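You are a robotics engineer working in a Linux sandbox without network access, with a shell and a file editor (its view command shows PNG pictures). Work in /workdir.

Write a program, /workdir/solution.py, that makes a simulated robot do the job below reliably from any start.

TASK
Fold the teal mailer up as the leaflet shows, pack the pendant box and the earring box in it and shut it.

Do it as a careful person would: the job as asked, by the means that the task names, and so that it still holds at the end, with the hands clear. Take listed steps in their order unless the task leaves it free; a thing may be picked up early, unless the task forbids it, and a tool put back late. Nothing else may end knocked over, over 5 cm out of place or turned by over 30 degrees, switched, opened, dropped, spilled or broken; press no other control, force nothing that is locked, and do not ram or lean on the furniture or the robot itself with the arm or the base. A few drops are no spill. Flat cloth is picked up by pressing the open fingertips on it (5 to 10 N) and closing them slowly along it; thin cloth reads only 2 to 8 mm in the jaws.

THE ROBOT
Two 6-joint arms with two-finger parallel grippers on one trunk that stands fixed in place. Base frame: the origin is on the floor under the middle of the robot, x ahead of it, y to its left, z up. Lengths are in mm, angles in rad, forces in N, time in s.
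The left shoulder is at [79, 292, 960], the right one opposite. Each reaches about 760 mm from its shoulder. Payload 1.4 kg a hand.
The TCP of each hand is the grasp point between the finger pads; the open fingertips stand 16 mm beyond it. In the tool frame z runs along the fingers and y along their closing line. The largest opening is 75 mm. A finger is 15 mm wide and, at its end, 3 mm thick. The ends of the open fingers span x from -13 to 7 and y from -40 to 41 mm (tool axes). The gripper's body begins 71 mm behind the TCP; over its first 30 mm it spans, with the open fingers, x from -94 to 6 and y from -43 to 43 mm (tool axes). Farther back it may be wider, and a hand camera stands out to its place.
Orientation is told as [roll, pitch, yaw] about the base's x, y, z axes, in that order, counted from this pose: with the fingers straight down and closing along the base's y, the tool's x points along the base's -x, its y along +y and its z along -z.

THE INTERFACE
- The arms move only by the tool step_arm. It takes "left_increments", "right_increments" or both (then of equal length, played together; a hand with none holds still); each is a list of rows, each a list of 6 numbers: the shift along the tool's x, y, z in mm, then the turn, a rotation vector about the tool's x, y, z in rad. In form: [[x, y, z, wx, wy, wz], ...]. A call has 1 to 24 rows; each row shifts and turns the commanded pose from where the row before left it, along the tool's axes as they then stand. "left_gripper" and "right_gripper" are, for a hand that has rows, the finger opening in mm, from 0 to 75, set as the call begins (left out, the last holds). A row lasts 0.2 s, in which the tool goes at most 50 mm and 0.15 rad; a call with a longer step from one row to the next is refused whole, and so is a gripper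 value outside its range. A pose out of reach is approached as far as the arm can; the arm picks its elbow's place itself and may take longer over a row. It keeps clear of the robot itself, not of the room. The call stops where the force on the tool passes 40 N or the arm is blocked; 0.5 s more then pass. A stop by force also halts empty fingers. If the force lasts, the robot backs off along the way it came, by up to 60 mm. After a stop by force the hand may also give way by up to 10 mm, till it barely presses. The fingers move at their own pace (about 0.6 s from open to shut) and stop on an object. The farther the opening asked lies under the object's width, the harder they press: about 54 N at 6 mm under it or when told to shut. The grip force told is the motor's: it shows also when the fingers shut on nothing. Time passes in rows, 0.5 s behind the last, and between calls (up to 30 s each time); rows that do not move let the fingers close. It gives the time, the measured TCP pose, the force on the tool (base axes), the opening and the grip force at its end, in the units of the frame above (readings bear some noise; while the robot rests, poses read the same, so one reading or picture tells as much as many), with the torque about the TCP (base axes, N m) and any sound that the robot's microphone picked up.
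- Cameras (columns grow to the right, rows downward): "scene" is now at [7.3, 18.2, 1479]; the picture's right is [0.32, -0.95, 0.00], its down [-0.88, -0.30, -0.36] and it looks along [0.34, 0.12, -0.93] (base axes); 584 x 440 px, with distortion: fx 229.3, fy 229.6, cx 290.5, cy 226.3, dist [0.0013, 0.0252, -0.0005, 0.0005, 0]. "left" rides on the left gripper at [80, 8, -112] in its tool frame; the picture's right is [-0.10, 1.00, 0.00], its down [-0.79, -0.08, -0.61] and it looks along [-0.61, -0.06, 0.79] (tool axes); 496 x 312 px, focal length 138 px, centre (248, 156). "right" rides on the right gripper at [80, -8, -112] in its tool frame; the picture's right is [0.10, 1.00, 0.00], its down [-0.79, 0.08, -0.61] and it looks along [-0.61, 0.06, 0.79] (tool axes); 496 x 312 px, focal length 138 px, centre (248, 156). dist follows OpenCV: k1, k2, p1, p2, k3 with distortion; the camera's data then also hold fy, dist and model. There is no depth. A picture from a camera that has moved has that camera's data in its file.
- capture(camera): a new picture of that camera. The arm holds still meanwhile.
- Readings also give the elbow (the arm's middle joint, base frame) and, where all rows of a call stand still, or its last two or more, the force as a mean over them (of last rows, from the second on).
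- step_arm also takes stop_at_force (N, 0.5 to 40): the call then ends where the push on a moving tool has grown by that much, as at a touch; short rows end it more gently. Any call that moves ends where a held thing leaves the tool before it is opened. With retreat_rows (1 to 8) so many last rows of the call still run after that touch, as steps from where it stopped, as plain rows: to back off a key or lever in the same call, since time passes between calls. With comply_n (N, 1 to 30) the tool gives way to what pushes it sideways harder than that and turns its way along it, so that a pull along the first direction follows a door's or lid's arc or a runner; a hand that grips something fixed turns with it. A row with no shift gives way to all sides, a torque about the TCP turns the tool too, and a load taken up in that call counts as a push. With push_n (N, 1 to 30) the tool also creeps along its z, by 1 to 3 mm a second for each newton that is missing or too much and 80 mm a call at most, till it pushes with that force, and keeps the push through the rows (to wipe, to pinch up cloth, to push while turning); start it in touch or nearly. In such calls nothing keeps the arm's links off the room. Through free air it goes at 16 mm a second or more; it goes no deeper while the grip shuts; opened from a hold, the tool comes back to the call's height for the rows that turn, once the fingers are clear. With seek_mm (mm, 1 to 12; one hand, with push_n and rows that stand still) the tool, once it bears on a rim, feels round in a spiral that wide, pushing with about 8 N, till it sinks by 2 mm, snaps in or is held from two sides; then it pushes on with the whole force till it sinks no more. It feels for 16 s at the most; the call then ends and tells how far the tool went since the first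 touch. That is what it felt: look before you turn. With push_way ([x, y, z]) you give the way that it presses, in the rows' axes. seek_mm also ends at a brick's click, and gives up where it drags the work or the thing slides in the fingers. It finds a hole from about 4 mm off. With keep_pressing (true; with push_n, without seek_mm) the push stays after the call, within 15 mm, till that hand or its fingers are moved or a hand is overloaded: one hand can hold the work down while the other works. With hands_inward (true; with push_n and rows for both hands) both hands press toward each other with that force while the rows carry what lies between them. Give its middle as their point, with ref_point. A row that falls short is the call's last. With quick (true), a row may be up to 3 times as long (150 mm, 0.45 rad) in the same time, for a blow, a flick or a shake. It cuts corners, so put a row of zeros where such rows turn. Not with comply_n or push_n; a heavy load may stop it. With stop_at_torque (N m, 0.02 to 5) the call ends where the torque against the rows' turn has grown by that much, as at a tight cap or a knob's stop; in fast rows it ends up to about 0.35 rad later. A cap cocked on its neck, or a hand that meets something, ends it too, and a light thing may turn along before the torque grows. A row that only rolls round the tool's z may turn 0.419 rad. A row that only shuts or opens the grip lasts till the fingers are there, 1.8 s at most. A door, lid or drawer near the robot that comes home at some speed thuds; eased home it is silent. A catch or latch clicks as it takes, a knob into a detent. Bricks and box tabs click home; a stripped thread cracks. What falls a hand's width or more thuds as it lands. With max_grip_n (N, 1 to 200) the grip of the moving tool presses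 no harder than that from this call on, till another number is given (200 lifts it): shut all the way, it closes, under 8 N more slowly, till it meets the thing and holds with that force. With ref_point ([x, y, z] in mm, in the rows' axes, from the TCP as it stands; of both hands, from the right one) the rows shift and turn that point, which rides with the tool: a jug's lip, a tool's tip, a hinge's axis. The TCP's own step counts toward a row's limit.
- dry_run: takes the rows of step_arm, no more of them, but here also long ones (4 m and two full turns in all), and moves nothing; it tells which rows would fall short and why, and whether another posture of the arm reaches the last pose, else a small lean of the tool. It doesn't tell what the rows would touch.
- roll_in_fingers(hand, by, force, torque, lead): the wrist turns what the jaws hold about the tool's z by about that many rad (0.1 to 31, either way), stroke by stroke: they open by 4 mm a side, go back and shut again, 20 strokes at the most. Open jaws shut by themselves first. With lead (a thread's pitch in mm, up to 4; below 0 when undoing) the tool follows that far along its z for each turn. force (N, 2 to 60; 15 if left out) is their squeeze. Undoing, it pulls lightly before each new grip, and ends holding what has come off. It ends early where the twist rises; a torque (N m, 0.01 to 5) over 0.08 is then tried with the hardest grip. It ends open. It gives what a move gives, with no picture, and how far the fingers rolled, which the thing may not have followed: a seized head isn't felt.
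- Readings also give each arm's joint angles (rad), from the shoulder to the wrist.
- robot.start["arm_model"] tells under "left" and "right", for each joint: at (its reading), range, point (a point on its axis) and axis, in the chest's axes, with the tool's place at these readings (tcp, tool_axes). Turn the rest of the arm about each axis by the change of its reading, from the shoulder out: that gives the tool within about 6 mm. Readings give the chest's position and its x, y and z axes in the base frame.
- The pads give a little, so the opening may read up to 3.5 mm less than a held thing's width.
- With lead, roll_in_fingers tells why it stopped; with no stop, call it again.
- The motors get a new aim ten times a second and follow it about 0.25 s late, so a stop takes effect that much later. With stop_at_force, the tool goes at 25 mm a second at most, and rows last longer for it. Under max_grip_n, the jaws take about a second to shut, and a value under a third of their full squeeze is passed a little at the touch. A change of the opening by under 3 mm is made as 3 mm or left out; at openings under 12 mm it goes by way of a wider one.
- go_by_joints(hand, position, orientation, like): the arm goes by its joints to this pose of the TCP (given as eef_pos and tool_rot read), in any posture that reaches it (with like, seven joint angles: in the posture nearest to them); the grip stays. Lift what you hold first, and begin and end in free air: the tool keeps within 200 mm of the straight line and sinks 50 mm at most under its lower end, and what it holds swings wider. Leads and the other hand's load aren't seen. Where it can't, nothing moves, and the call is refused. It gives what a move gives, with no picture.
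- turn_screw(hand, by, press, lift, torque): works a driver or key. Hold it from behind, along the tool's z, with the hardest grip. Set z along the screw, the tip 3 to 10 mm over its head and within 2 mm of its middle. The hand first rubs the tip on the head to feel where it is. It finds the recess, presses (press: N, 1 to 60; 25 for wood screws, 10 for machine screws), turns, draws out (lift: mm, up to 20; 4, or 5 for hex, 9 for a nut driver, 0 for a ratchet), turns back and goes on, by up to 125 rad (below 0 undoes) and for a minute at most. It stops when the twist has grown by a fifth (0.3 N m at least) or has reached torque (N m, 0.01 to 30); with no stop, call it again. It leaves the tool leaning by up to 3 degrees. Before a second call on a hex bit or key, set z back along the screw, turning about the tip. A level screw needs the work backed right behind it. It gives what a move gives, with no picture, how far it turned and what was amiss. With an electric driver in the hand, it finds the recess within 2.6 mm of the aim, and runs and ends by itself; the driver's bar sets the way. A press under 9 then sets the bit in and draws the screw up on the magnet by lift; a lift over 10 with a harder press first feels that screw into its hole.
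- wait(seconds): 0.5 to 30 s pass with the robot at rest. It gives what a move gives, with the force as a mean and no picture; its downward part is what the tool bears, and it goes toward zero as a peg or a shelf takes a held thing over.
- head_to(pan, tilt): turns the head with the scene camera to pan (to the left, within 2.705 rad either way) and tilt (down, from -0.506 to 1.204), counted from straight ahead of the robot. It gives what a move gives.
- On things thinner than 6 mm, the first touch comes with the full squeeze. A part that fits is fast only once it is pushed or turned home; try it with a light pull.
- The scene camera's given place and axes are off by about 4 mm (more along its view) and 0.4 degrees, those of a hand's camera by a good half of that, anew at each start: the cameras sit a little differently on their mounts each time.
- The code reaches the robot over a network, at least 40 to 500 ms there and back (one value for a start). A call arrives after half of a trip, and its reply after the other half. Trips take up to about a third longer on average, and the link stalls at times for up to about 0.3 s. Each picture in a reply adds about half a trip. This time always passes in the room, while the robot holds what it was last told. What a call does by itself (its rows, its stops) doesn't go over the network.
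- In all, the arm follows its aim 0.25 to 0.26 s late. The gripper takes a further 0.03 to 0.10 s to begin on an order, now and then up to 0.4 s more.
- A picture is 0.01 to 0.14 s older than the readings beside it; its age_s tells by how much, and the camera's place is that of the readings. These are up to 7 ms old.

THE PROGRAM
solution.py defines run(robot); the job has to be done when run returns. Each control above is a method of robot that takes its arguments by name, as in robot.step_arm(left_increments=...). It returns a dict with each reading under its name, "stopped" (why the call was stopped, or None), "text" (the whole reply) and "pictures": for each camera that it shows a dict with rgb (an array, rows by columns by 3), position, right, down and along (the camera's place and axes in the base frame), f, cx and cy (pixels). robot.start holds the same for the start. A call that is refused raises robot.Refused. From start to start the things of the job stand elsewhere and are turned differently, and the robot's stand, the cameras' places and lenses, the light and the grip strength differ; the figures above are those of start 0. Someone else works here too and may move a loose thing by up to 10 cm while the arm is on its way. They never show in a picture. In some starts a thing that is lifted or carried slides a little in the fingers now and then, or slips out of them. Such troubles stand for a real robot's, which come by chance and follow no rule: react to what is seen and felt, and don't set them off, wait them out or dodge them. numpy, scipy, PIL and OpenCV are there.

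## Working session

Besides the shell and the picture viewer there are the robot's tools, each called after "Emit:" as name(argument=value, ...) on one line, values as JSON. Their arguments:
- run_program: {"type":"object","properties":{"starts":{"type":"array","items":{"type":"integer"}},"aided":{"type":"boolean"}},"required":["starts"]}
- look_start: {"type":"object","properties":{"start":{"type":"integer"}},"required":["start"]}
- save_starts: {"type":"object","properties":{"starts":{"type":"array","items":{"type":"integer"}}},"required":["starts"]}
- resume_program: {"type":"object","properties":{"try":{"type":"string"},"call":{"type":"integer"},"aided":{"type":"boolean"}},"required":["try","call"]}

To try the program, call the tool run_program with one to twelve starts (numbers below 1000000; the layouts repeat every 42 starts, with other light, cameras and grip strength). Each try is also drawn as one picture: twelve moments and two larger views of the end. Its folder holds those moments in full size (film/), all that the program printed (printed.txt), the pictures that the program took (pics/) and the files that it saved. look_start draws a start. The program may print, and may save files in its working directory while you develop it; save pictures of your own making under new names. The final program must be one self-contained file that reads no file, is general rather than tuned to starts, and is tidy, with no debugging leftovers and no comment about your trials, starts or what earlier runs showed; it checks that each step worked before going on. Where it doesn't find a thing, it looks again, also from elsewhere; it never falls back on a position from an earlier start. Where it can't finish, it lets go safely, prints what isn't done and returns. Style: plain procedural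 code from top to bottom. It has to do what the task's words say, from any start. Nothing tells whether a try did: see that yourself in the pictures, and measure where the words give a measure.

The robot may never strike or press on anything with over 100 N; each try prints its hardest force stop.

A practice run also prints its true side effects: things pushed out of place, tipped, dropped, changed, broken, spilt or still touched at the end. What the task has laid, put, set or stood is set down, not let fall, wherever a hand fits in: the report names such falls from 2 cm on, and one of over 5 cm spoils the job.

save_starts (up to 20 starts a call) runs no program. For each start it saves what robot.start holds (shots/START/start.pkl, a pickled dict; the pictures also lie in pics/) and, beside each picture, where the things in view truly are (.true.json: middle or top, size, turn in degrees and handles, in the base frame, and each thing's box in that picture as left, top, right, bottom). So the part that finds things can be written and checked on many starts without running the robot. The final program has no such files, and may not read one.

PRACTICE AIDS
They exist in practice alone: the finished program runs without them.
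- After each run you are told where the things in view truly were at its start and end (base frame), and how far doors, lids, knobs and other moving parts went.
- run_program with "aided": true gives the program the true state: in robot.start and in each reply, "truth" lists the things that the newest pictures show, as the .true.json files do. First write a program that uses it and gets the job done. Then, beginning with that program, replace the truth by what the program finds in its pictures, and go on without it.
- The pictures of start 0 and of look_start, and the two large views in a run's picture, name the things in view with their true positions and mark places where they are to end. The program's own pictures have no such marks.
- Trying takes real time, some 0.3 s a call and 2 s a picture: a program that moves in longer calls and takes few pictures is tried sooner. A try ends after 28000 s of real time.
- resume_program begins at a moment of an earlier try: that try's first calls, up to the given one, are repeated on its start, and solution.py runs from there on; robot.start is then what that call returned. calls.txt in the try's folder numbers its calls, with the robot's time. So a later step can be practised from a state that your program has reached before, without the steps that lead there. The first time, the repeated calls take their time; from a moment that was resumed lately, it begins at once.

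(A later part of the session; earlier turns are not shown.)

```bash
cd /workdir && ls && wc -l *.py
```

```text
__pycache__
cal0.py
calls.sh
colfit.py
crop.py
dev.py
embed.py
fake.py
fit0.py
kin.py
lib.py
logpics.py
mk.sh
model.py
mont.py
motion.py
off.py
old
ops.py
out.sh
outs.sh
pics
plot.py
prim.py
runs
shots
show.sh
solution.py
spheres.npy
start0
state.py
tmp
util.py
vision.py
vt.py
x0.py
x1.py
x2.py
x3.py
    27 cal0.py
    37 colfit.py
     8 crop.py
   109 dev.py
     6 embed.py
    32 fake.py
    48 fit0.py
   114 kin.py
   104 lib.py
    13 logpics.py
   203 model.py
    15 mont.py
   240 motion.py
    21 off.py
   704 ops.py
    15 plot.py
    58 prim.py
  1651 solution.py
     1 state.py
    27 util.py
   278 vision.py
    47 vt.py
     4 x0.py
    27 x1.py
     8 x2.py
    21 x3.py
  3818 total
```

```bash
cd /workdir && cat kin.py model.py motion.py
```

```text
import re

import numpy as np
import cv2
from scipy.spatial.transform import Rotation

HANDS = ('left', 'right')
TABLE = 740.0
S = {}


# ---------------------------------------------------------------- geometry

def turn(axis, degrees):
    """Rotation about a coordinate axis as 4x4; degrees may be an array."""
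    a = np.radians(np.asarray(degrees, float))
    i, j = (axis + 1) % 3, (axis + 2) % 3
    T = np.zeros(a.shape + (4, 4)) + np.eye(4)
    T[..., i, i] = T[..., j, j] = np.cos(a)
    T[..., j, i] = np.sin(a)
    T[..., i, j] = -np.sin(a)
    return T


def shift(x, y=0.0, z=0.0):
    x, y, z = np.broadcast_arrays(x, y, z)
    T = np.zeros(x.shape + (4, 4)) + np.eye(4)
    T[..., 0, 3], T[..., 1, 3], T[..., 2, 3] = x, y, z
    return T


def pose(R, p):
    R, p = np.asarray(R, float), np.asarray(p, float)
    T = np.zeros(np.broadcast_shapes(R.shape[:-2], p.shape[:-1]) + (4, 4)) + np.eye(4)
    T[..., :3, :3] = R[..., :3, :3]
    T[..., :3, 3] = p
    return T


def inv(T):
    R = np.swapaxes(T[..., :3, :3], -1, -2)
    return pose(R, -(R @ T[..., :3, 3:])[..., 0])


def apply(T, points):
    points = np.asarray(points, float)
    if points.ndim == 1:
        return T[..., :3, :3] @ points + T[..., :3, 3]
    return points @ np.swapaxes(T[..., :3, :3], -1, -2) + T[..., None, :3, 3]


def twist(v):
    """Pose from a shift (mm) and a rotation vector (rad)."""
    return pose(cv2.Rodrigues(np.array(v[3:6], float))[0], v[:3])


def untwist(T):
    return np.r_[T[:3, 3], Rotation.from_matrix(T[:3, :3]).as_rotvec()]


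def unit(v):
    v = np.asarray(v, float)
    return v / (np.linalg.norm(v, axis=-1, keepdims=True) + 1e-12)


# ---------------------------------------------------------------- arms

DOWN = np.diag([-1.0, 1, -1, 1])
SIDE = {'left': 1, 'right': -1}
LOW = np.array([-148, -88, 41, -88, -88, -118.0])  # a straighter elbow lets the hand lag behind its readings
HIGH = np.array([148, 118, 175, 88, 88, 118.0])
TOOL = shift(44, 0, 166.3)


def links(hand, q):
    """Frames of the six links for joint angles in degrees; the last one is the TCP."""
    T = shift(60, 300 * SIDE[hand], 960) @ turn(2, q[..., 0])
    frames = [T]
    for k, offset, axis in ((1, (20, 0, 0), 1), (2, (0, 0, 264), 1), (3, (-60, 0, 245), 1), (4, (0, 0, 74), 0)):
        T = T @ shift(*offset) @ turn(axis, q[..., k])
        frames.append(T)
    return np.stack(frames + [T @ turn(2, q[..., 5]) @ TOOL], -3)


def forward(hand, q):
    return links(hand, q)[..., 5, :, :]


def inverse(hand, T):
    """Joint angles for TCP poses; a pose out of reach gives a stretched elbow beyond its limit."""
    wrist = (T @ inv(TOOL))[..., :3, 3] - [60, 300 * SIDE[hand], 960]
    q0 = np.arctan2(wrist[..., 1], wrist[..., 0])
    R = turn(2, -np.degrees(q0)) @ T
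    pitch = np.arctan2(R[..., 0, 2], R[..., 2, 2]) % (2 * np.pi)
    r = np.hypot(wrist[..., 0], wrist[..., 1]) - 20 - 74 * np.sin(pitch)
    z = wrist[..., 2] - 74 * np.cos(pitch)
    fore = np.hypot(60, 245)
    bend = np.arccos(np.clip((r * r + z * z - 264 ** 2 - fore ** 2) / (2 * 264 * fore), -1, 1))
    q1 = np.arctan2(r, z) - np.arctan2(fore * np.sin(bend), 264 + fore * np.cos(bend))
    q2 = np.where(bend > 0.1, bend + np.arctan2(60, 245), -1.0)
    q4 = -np.arcsin(np.clip(R[..., 1, 2], -1, 1))
    return np.degrees(np.stack([q0, q1, q2, pitch - q1 - q2, q4, np.arctan2(R[..., 1, 0], R[..., 1, 1])], -1))


def jacobian(hand, q, point):
    """Motion and turn, per rad of each joint, of a point that rides with the hand: (..., 6, 6)."""
    F = links(hand, q)
    axes = np.stack([F[..., k, :3, a] for k, a in enumerate((2, 1, 1, 1, 0, 2))], -2)
    return np.concatenate([np.cross(axes, point[..., None, :] - F[..., :3, 3][..., [0, 1, 2, 3, 4, 4], :]), axes], -1)


def reading(reply, hand):
    R = Rotation.from_euler('xyz', reply[hand + '_tool_rot']).as_matrix()
    return pose(R, reply[hand + '_eef_pos']) @ DOWN
from kin import *


# ---------------------------------------------------------------- the mailer
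# Mailer frame: origin on the table under the middle of the base, x to the right, y toward the lid.

def blank():
    """Each panel: parent, a point of its crease, its outward direction and its outline, all as it lies flat."""
    def both(half):
        return half + [(-x, y) for x, y in half[::-1]]

    panels = {
        'base': (None, (0, 0), 0, both([(93.3, -51.5), (93.3, 51.5)])),
        'front wall': ('base', (0, -51.5), -90, both([(90, -114), (90, -51.5)])),
        'back wall': ('base', (0, 51.5), 90, both([(90, 51.5), (90, 114.4)])),
        'lid': ('back wall', (0, 114.4), 90, both([(82, 114.4), (82, 214)])),
        'tuck flap': ('lid', (0, 214), 90, both([(77, 214), (77, 252), (72, 265), (59, 270)]))}
    ear = [(90, 54), (137, 54), (137, 97.5), (112, 112), (90, 112)]
    for side, s in (('left ', -1), ('right ', 1)):
        for name, parent, point, outline in (
                ('front ear', 'front wall', (90, -83), [(x, -y) for x, y in ear[::-1]]),
                ('back ear', 'back wall', (90, 83), ear),
                ('outer wall', 'base', (93.3, 0), [(93.3, -52), (156.3, -52), (156.3, 52), (93.3, 52)]),
                ('wall top', side + 'outer wall', (156.3, 0), [(156.3, -48.5), (163.3, -48.5), (163.3, 48.5), (156.3, 48.5)]),
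                ('inner wall', side + 'wall top', (163.3, 0), [(163.3, -48.5), (224, -45.5), (224, 45.5), (163.3, 48.5)]),
                ('lid wing', 'lid', (82, 165), [(82, 115.5), (100, 122), (120, 138), (136, 159), (136, 186), (82, 205)])):
            panels[side + name] = (parent, (s * point[0], point[1]), 90 - 90 * s, [(s * x, y) for x, y in outline[::s]])
    return panels


BLANK = blank()
NAMES = list(BLANK)
INDEX = {name: i for i, name in enumerate(NAMES)}
PARENT = [INDEX.get(BLANK[name][0], -1) for name in NAMES]
FLAT = np.array([shift(*BLANK[name][1]) @ turn(2, BLANK[name][2]) for name in NAMES])
OUTLINE = [apply(inv(FLAT[i]), [(x, y, 0) for x, y in BLANK[name][3]])[:, :2] for i, name in enumerate(NAMES)]
CARD = 1.5


def borders(outline):
    """The lines round a convex outline as (nx, ny, c), positive outside, padded to eight."""
    d = unit(np.roll(outline, -1, 0) - outline)
    n = np.c_[d[:, 1], -d[:, 0]]
    return np.resize(np.c_[n, -(n * outline).sum(1)], (8, 3))


BORDER = np.array([borders(outline) for outline in OUTLINE])

# The estimate S['x']: the mailer's place, its creases, how it is raised off the table,
# for each arm the joints' offsets, a shift, the camera's seat and the joints' passing play, and the scene camera's seat.
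SLOT = {name: i for i, name in enumerate(['x', 'y', 'yaw'] + NAMES[1:] + ['lift', 'tilt', 'roll'])}
ARM = {'left': 22, 'right': 43, 'scene': 64}
SIZE = 70


def angle(name):
    return S['x'][SLOT[name]]


def shape(changes=None):
    """The mailer as estimated, with some figures changed; lists of figures give a run of shapes."""
    values = np.broadcast_arrays(0, *(changes or {}).values())
    x = S['x'][:22] + np.zeros(values[0].shape + (1,))
    for name, value in zip(changes or {}, values[1:]):
        x[..., SLOT[name]] = value
    return x


def mailer(x=None):
    x = S['x'] if x is None else x
    return shift(x[..., 0], x[..., 1], TABLE) @ turn(2, x[..., 2])


def panels(x):
    """Frames of all panels: x outward from the crease, y along it, z the way it folds."""
    x = np.asarray(x)
    lift, tilt, roll = np.moveaxis(x[..., 19:22], -1, 0)
    frames = [mailer(x) @ shift(0, 51.5, CARD + lift) @ turn(0, -tilt) @ turn(1, roll) @ shift(0, -51.5)]
    for i in range(1, len(NAMES)):
        frames.append(frames[PARENT[i]] @ inv(FLAT[PARENT[i]]) @ FLAT[i] @ turn(1, -x[..., 2 + i]))
    return np.stack(frames, -3)


def panel(name, x=None):
    return panels(shape() if x is None else x)[..., INDEX[name], :, :]


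def depth_in(name, points):
    """How far points of a panel's plane lie inside its outline."""
    return -(points[..., :2] @ BORDER[INDEX[name], :, :2].T + BORDER[INDEX[name], :, 2]).max(-1)


def inland(points):
    """How far points lie inside the table's front edge."""
    return points[..., :2] @ S['edge'][:2] - S['edge'][2]


RIM = [np.vstack([np.linspace(a, b, int(np.linalg.norm(b - a) / 18) + 1, endpoint=False) for a, b in zip(outline, np.roll(outline, -1, 0))])
       for outline in OUTLINE]


def box_distance(points, frame, half):
    d = np.abs(apply(inv(frame), points.reshape(-1, 3))) - half
    return (np.linalg.norm(np.maximum(d, 0), axis=1) + np.minimum(d.max(1), 0)).reshape(points.shape[:-1])


def plate_distance(points):
    return np.hypot(np.maximum(points[..., 0] - 172, 0), np.maximum(np.abs(points[..., 2] - 865) - 42, 0))


def card_points(frames):
    return np.concatenate([apply(frames[..., i, :, :], np.c_[rim, 0 * rim[:, 0]]) for i, rim in enumerate(RIM)], -2)


def card_room(shapes):
    """Free room round the mailer in each of these shapes; its base has to stay on the table."""
    points = card_points(panels(shapes))
    free = np.minimum(plate_distance(points).min(-1), inland(points[..., :len(RIM[0]), :]).min(-1))
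    for frame, half in S['things'].values():
        free = np.minimum(free, box_distance(points, frame, half).min(-1))
    return free


def card_distance(frames, points):
    """Distance of points (..., K, n, 3) from each panel of the K shapes: (..., K, panel, n)."""
    local = apply(inv(frames).astype(np.float32), points[..., None, :, :]).astype(np.float32)
    outside = (local[..., :2] @ np.swapaxes(BORDER[..., :2], 1, 2).astype(np.float32) + BORDER[:, None, :, 2].astype(np.float32)).max(-1)
    return np.hypot(np.maximum(outside, 0), local[..., 2]) - CARD


# ---------------------------------------------------------------- shapes of the robot
# Hand poses below are those of the fingertips' end, with the tool's axes.

TIP = 16.0
ARM_BALLS = np.array([
    [1, 0, 0, 264, 50], [2, 0, 0, 60, 40], [2, -18, 0, 118, 36], [2, -40, 0, 182, 38], [2, -60, 0, 245, 42],
    [2, -60, 16, 250, 42], [2, -60, -16, 250, 42], [3, 0, 0, 74, 34], [3, -38, 0, 74, 40], [3, 20, 0, 74, 40],
    [3, -35, 0, 35, 38], [4, 0, 0, 0, 34], [4, 0, 0, 35, 32]])


def hand_balls(opening):
    """Balls (x, y, z, radius) that fill the hand."""
    balls = []
    for h, width, count in ((1.5, 12, 3), (7, 17, 3), (13, 22, 3), (20, 28, 3), (28, 34, 3), (38, 41, 3), (50, 50, 3), (62, 60, 3), (74, 80, 4)):
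        r = 1.25 + 0.115 * h
        for x in np.linspace(6 - r, 6 - width + r, count):
            balls += [(x, s * (opening / 2 + r), -h, r) for s in (-1, 1)]
    balls += [(x, y, -98, 15) for x in (-8, -32, -56, -80) for y in (-29, 0, 29)]
    return np.array(balls + [(-44, 0, -130, 32), (10, 0, -135, 12), (45, 0, -138, 12), (92, 0, -132, 24)])


def calibrated(hand, q, x=None):
    """True link frames for joint readings q."""
    c = (S['x'] if x is None else x)[..., ARM[hand]:]
    return shift(*c[..., 6:9].T)[..., None, :, :] @ links(hand, q + c[..., :6] + c[..., 15:21])


def tip_pose(hand, q):
    return calibrated(hand, q)[..., 5, :, :] @ shift(0, 0, TIP)


def joints_for(hand, T):
    c = S['x'][ARM[hand]:]
    return inverse(hand, shift(*-c[6:9]) @ T @ shift(0, 0, -TIP)) - c[:6] - c[15:21]


def body(hand, q, opening, frames=calibrated):
    """Centres (..., n, 3) and radii of the balls of arm and hand, and how far each lies behind the fingertips."""
    F = frames(hand, q)
    G = F[..., ARM_BALLS[:, 0], :, :]
    arm = (G[..., :3, :3] @ ARM_BALLS[:, 1:4, None])[..., 0] + G[..., :3, 3]
    balls = hand_balls(opening)
    centres = np.concatenate([arm, apply(F[..., 5, :, :] @ shift(0, 0, TIP), balls[:, :3])], -2)
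    return centres, np.r_[ARM_BALLS[:, 4], balls[:, 3]], np.r_[np.full(len(ARM_BALLS), 200), -balls[:, 2]]


def room(hand, q, opening, shapes=None, touching=()):
    """Least free room (mm) along joint paths (..., K, 6); the fingertips may be nearer to the panels that they are to touch."""
    centres, radii, behind = body(hand, q, opening)
    near = np.maximum(0, 16 - 0.3 * behind) * bool(touching)
    slack = 0.3 * near - radii
    free = centres[..., 2] - TABLE + near - radii
    frames = panels(np.atleast_2d(shape() if shapes is None else shapes))
    free = np.minimum(free, (card_distance(frames, centres) + 0.7 * np.outer([name in touching for name in NAMES], near)).min(-2) + slack)
    for frame, half in S['things'].values():
        free = np.minimum(free, box_distance(centres, frame, half) + slack)
    free = np.minimum(free, np.where(np.arange(len(radii)) > 3, plate_distance(centres) - radii - 12, 99))
    limits = 2.5 * np.minimum(q - LOW, HIGH - q).min(-1)
    return np.minimum(free.min(-1), limits).min(-1)


def arm_gap(hand, q, other_q):
    """Free room between the two arms, less a margin for the robot's own guard."""
    a, ra, ha = body(hand, q, S['opening'][hand], links)
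    b, rb, _ = body(other(hand), other_q, S['opening'][other(hand)], links)
    keep = (ha > 70) | (np.arange(len(ha)) % 5 == 0)
    a, b = a[..., keep, :], b[..., keep, :]
    d = (a * a).sum(-1)[..., :, None] + (b * b).sum(-1)[..., None, :] - 2 * a @ np.swapaxes(b, -1, -2)
    return (np.sqrt(np.maximum(d, 0)) - ra[keep, None] - rb[keep]).min((-1, -2)) - 25


def other(hand):
    return 'left' if hand == 'right' else 'right'
from model import *


# ---------------------------------------------------------------- moving

STIFFNESS = np.array([400, 400, 400, 10, 10, 10.0])
FRICTION = np.array([0.12, 0.22, 0.22, 0.55, 0.7, 0.55])  # degrees by which a moving joint trails its aim
RANDOM = np.random.default_rng(0)


class Trouble(Exception):
    """A step that could not be done."""


def note(reply):
    S['reply'] = reply
    S['clicked'] = S.get('clicked') or 'heard: click' in reply['text']
    S['q'] = {hand: inverse(hand, reading(reply, hand)) for hand in HANDS}
    return reply


def where(hand):
    return tip_pose(hand, S['q'][hand])


def sag(hand, q, load):
    """How far the soft joints have to be aimed past q for the hand to exert a load: force (N) and torque (N mm)."""
    J = jacobian(hand, q, apply(forward(hand, q), [0, 0, TIP]))
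    return np.degrees(J @ load / 1000 / STIFFNESS)


def bearing(T, point, force):
    """The load of a force that acts at a point of the hand."""
    return np.r_[force, np.cross(T[:3, :3] @ point, force)]


def drive(paths, speed=40, rest=0, grip=None, **options):
    """Play joint paths, one for each hand in paths, at so many mm a row."""
    paths = {hand: np.vstack([S['aim'][hand], path]) for hand, path in paths.items()}
    count = max(len(path) for path in paths.values())
    paths = {hand: path[np.minimum(np.arange(count), len(path) - 1)] for hand, path in paths.items()}
    fine = np.linspace(0, count - 1, 12 * (count - 1) + 1)
    need = np.zeros(len(fine) - 1)
    speed = np.interp(fine[1:], np.arange(1, count), np.resize(speed, count - 1))

    def at(path, t):
        return np.stack([np.interp(t, np.arange(count), path[:, j]) for j in range(6)], 1)

    for hand, path in paths.items():
        q = at(path, fine)
        T = forward(hand, q)
        step = inv(T[:-1]) @ T[1:]
        spin = Rotation.from_matrix(step[:, :3, :3]).magnitude()
        need = np.max([need, np.linalg.norm(step[:, :3, 3], axis=1) / speed, spin / np.minimum(0.115, speed / 150),
                       np.abs(np.diff(q, axis=0)).max(1) / 10], 0)
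    clock = np.r_[0, np.cumsum(need + 1e-6)]
    t = np.interp(np.linspace(0, clock[-1], int(clock[-1]) + 2), clock, fine)
    t = np.r_[t, [count - 1] * rest]
    aims = {hand: at(path, t) for hand, path in paths.items()}
    for hand in paths if grip is not None else ():
        options[hand + '_gripper'] = S['opening'][hand] = float(grip)
    sent = {hand: [S['sent'][hand]] for hand in paths}
    for hand, q in aims.items():
        for aim, step in zip(q[1:], np.diff(q, axis=0)):
            S['trail'][hand] = np.clip(S['trail'][hand] + 3 * step, -FRICTION, FRICTION)
            sent[hand].append(aim + S['trail'][hand] + S['bias'][hand])
    for first in range(0, len(t) - 1, 24):
        for hand, q in sent.items():
            T = forward(hand, np.array(q[first:first + 25]))
            options[hand + '_increments'] = [untwist(step).tolist() for step in inv(T[:-1]) @ T[1:]]
            S['aim'][hand], S['sent'][hand] = aims[hand][first:first + 25][-1], q[first:first + 25][-1]
        reply = note(S['robot'].step_arm(**options))
        short = re.search(r'(?:as far as the arm can:|stopped in) row (\d+)', reply['text'])
        if reply['stopped'] or short:
            row = first + (int(short[1]) if short else 1)
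            S['lost'].update(aims)
            for hand, q in sent.items():
                S['aim'][hand] = S['sent'][hand] = S['q'][hand] if reply['stopped'] else q[row - 1]
            debug('stopped:', reply['stopped'], [l for l in reply['text'].split('\n') if 'reach' in l])
            if 'held thing' in str(reply['stopped']):
                return drive({hand: q[row:] for hand, q in aims.items()}, speed.min())
            S['goal'].update({hand: (where(hand), np.zeros(6)) for hand in aims})
            raise Trouble('a hand met something' if reply['stopped'] else 'a pose was out of reach')


def recall(hand):
    """After a stop, tell a hand in free air anew where it is."""
    if hand in S['lost']:
        T = forward(hand, S['q'][hand])
        S['aim'][hand] = S['sent'][hand] = S['q'][hand]
        S['goal'][hand] = where(hand), np.zeros(6)
        note(S['robot'].go_by_joints(hand=hand, position=T[:3, 3].tolist(),
                                     orientation=Rotation.from_matrix((T @ DOWN)[:3, :3]).as_euler('xyz').tolist()))
        S['lost'].remove(hand)


def between(A, B, count):
    spin = untwist(inv(A) @ B)[3:]
    return np.array([pose(A @ twist([0, 0, 0, *spin * t]), A[:3, 3] + t * (B - A)[:3, 3]) for t in np.linspace(0, 1, count + 1)[1:]])


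def aim_along(hand, poses, forces=None):
    """Joint aims that take the fingertips straight through these poses, pressing with these forces."""
    poses = np.reshape(poses, (-1, 4, 4))
    loads = np.zeros((len(poses), 6))
    if forces is not None:
        loads[:, :np.shape(forces)[-1]] = forces
    last, last_force = S['goal'][hand]
    path = []
    for T, force in zip(poses, loads):
        for k, P in enumerate(between(last, T, 4)):
            q = joints_for(hand, P)
            path.append(np.clip(q + sag(hand, q, last_force + (force - last_force) * (k + 1) / 4), LOW + [1, 1, -12, 1, 1, 1], HIGH - 1))
        last, last_force = T, force
    S['goal'][hand] = last, last_force


def move(hand, poses, forces=None, **options):
    drive({hand: aim_along(hand, poses, forces)}, **options)


def settle(hand, goal, within=1.5, tries=2, **options):
    """Go to a pose in free air and learn what the joints fall short by."""
    move(hand, goal, speed=20, **options)
    for _ in range(tries):
        if np.linalg.norm((goal - where(hand))[:3, 3]) > within:
            S['bias'][hand] = np.clip(S['bias'][hand] + 0.6 * (S['aim'][hand] - S['q'][hand]), -2 * FRICTION - 0.2, 2 * FRICTION + 0.2)
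            move(hand, goal)


def route(hand, goal, opening):
    """A joint path to goal that keeps clear of everything: two trees are grown from its ends till they meet."""
    ends = np.clip([joints_for(hand, S['goal'][hand][0]), goal], LOW + 1, HIGH - 1)
    tips = tip_pose(hand, ends)

    def free(q):
        return np.minimum(room(hand, q[:, None], opening), arm_gap(hand, q, S['q'][other(hand)]))

    def line(a, b):
        return np.linspace(a, b, int(np.abs(b - a).max() / 1.5) + 3)[1:]

    def reach(a, b):
        """The part of the straight way from a to b that is clear, and whether that is all of it."""
        path = line(a, b)
        for first in range(0, len(path), 12):
            q = path[first:first + 12]
            gone = np.linalg.norm(tip_pose(hand, q)[:, None, :3, 3] - tips[:, :3, 3], axis=2)
            clear = free(q) > np.minimum((start_room - 2 + 0.15 * gone).min(1), 22)
            if not clear.all():
                return path[:max(first + clear.argmin() - 1, 0)], False
        return path, True

    def branch(tree, node):
        return branch(tree, tree[node][1]) + [tree[node][0]] if node else [tree[0][0]]

    start_room = free(ends)
    if start_room[1] < -8:
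        raise Trouble('no room for the %s hand at its goal' % hand)
    trees = [[(q, 0)] for q in ends]
    for attempt in range(1200):
        side = attempt % 2
        tree, far = trees[side], trees[1 - side]
        node = RANDOM.integers(len(tree))
        if attempt < 2:
            target = tree[0][0]
        elif RANDOM.random() < 0.7:
            T = tip_pose(hand, tree[node][0])
            target = joints_for(hand, shift(*RANDOM.normal([0, 0, 50], 45)) @ T @ shift(0, 0, -RANDOM.uniform(0, 80)))
        else:
            target = tree[node][0] + RANDOM.normal(0, 25, 6)
        grown = reach(tree[node][0], np.clip(target, LOW, HIGH))[0]
        if len(grown):
            tree.append((grown[-1], node))
            nearest = np.argmin([np.abs(q - grown[-1]).max() for q, _ in far])
            if reach(grown[-1], far[nearest][0])[1]:
                way = branch(tree, len(tree) - 1) + branch(far, nearest)[::-1]
                way = way[::-1] if side else way
                break
    else:
        raise Trouble('no free way for the %s hand' % hand)
    path = np.vstack([way[0]] + [line(a, b) for a, b in zip(way, way[1:])])
    for _ in range(40 * (attempt > 1)):
        i, j = sorted(RANDOM.integers(len(path), size=2))
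        if j > i + 4 and reach(path[i], path[j])[1]:
            path = np.vstack([path[:i + 1], line(path[i], path[j]), path[j + 1:]])
    return path


def travel(hand, goal, opening=None):
    opening = S['opening'][hand] if opening is None else opening
    recall(hand)
    S['x'][ARM[hand] + 15:ARM[hand] + 21] = 0
    path = route(hand, joints_for(hand, goal), opening)
    S['goal'][hand] = goal, np.zeros(6)
    drive({hand: path}, speed=np.clip(0.7 * room(hand, path[:, None], opening), 10, 40), grip=opening)


def stance(yaw, toward=0.0, lean=0.0):
    """A hand pointing down, its back toward yaw, its wrist leaning by lean toward that direction."""
    return turn(2, toward) @ turn(1, lean) @ turn(2, np.subtract(yaw, toward)) @ DOWN


def stances(count, lean=60):
    return stance(RANDOM.uniform(-180, 180, count), RANDOM.uniform(-180, 180, count), lean * np.sqrt(RANDOM.uniform(0, 1, count)))


def rate(hand, paths, opening, shapes=None, cost=0.0, beside=None, touching=NAMES):
    """Marks for candidate paths (N, K, 4, 4): free room in mm, less their cost. beside holds the other arm's joints meanwhile."""
    q = joints_for(hand, paths)
    inside = np.minimum(q - LOW, HIGH - q).min((1, 2))
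    cost = cost + np.maximum(np.abs(np.diff(q, axis=1)).max((1, 2), initial=0) - 60, 0) + 0.15 * np.maximum(56 - q[..., 2].min(1), 0)
    low = np.minimum(apply(paths, [[-87, -35, -98], [-87, 35, -98], [92, 0, -132]])[..., 2].min((1, 2)) - TABLE - 25, 0)
    good = np.argsort(0.2 * cost - np.minimum(2.5 * inside, 8) - low)[:450]
    parts = np.array_split(good, len(good) // 40 + 1)
    free = np.concatenate([room(hand, q[part], opening, shapes, touching) for part in parts])
    marks = np.full(len(paths), -9999.0)
    marks[good] = np.minimum(free, 14) + 0.03 * np.minimum(inside[good], 25) - cost[good] + 2 * np.minimum(free - 5, 0)
    if beside is not None:
        gap = np.concatenate([arm_gap(hand, q[part], beside).min(-1) for part in parts])
        marks[good] += 0.2 * np.minimum(gap - 35, 0) + 2 * np.minimum(gap - 12, 0)
    return marks


def search(low, high, judge, count=1500, rounds=8, seed=None):
    """The best figures between low and high, and their mark: good ones that differ are varied in the next round."""
    width = np.subtract(high, low) + 1e-9
    figures = RANDOM.uniform(low, high, (count, len(low)))
    if seed is not None:
        figures[0] = seed
    for k in range(rounds):
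        marks = judge(figures)
        best = []
        for n in np.argsort(-marks):
            if len(best) < 14 and all(np.abs((figures[n] - figures[best]) / width).max(1) > 0.3 * max(1 - 1.6 * k / rounds, 0)):
                best.append(n)
        parents = figures[np.resize(best, 140)]
        spread = 0.1 * 0.15 ** (k / rounds) * width * (RANDOM.random(parents.shape) < 0.6)
        figures, mark = np.clip(np.vstack([figures[best], parents + RANDOM.normal(0, 1, spread.shape) * spread]), low, high), marks[best[0]]
    return figures[0], mark
```

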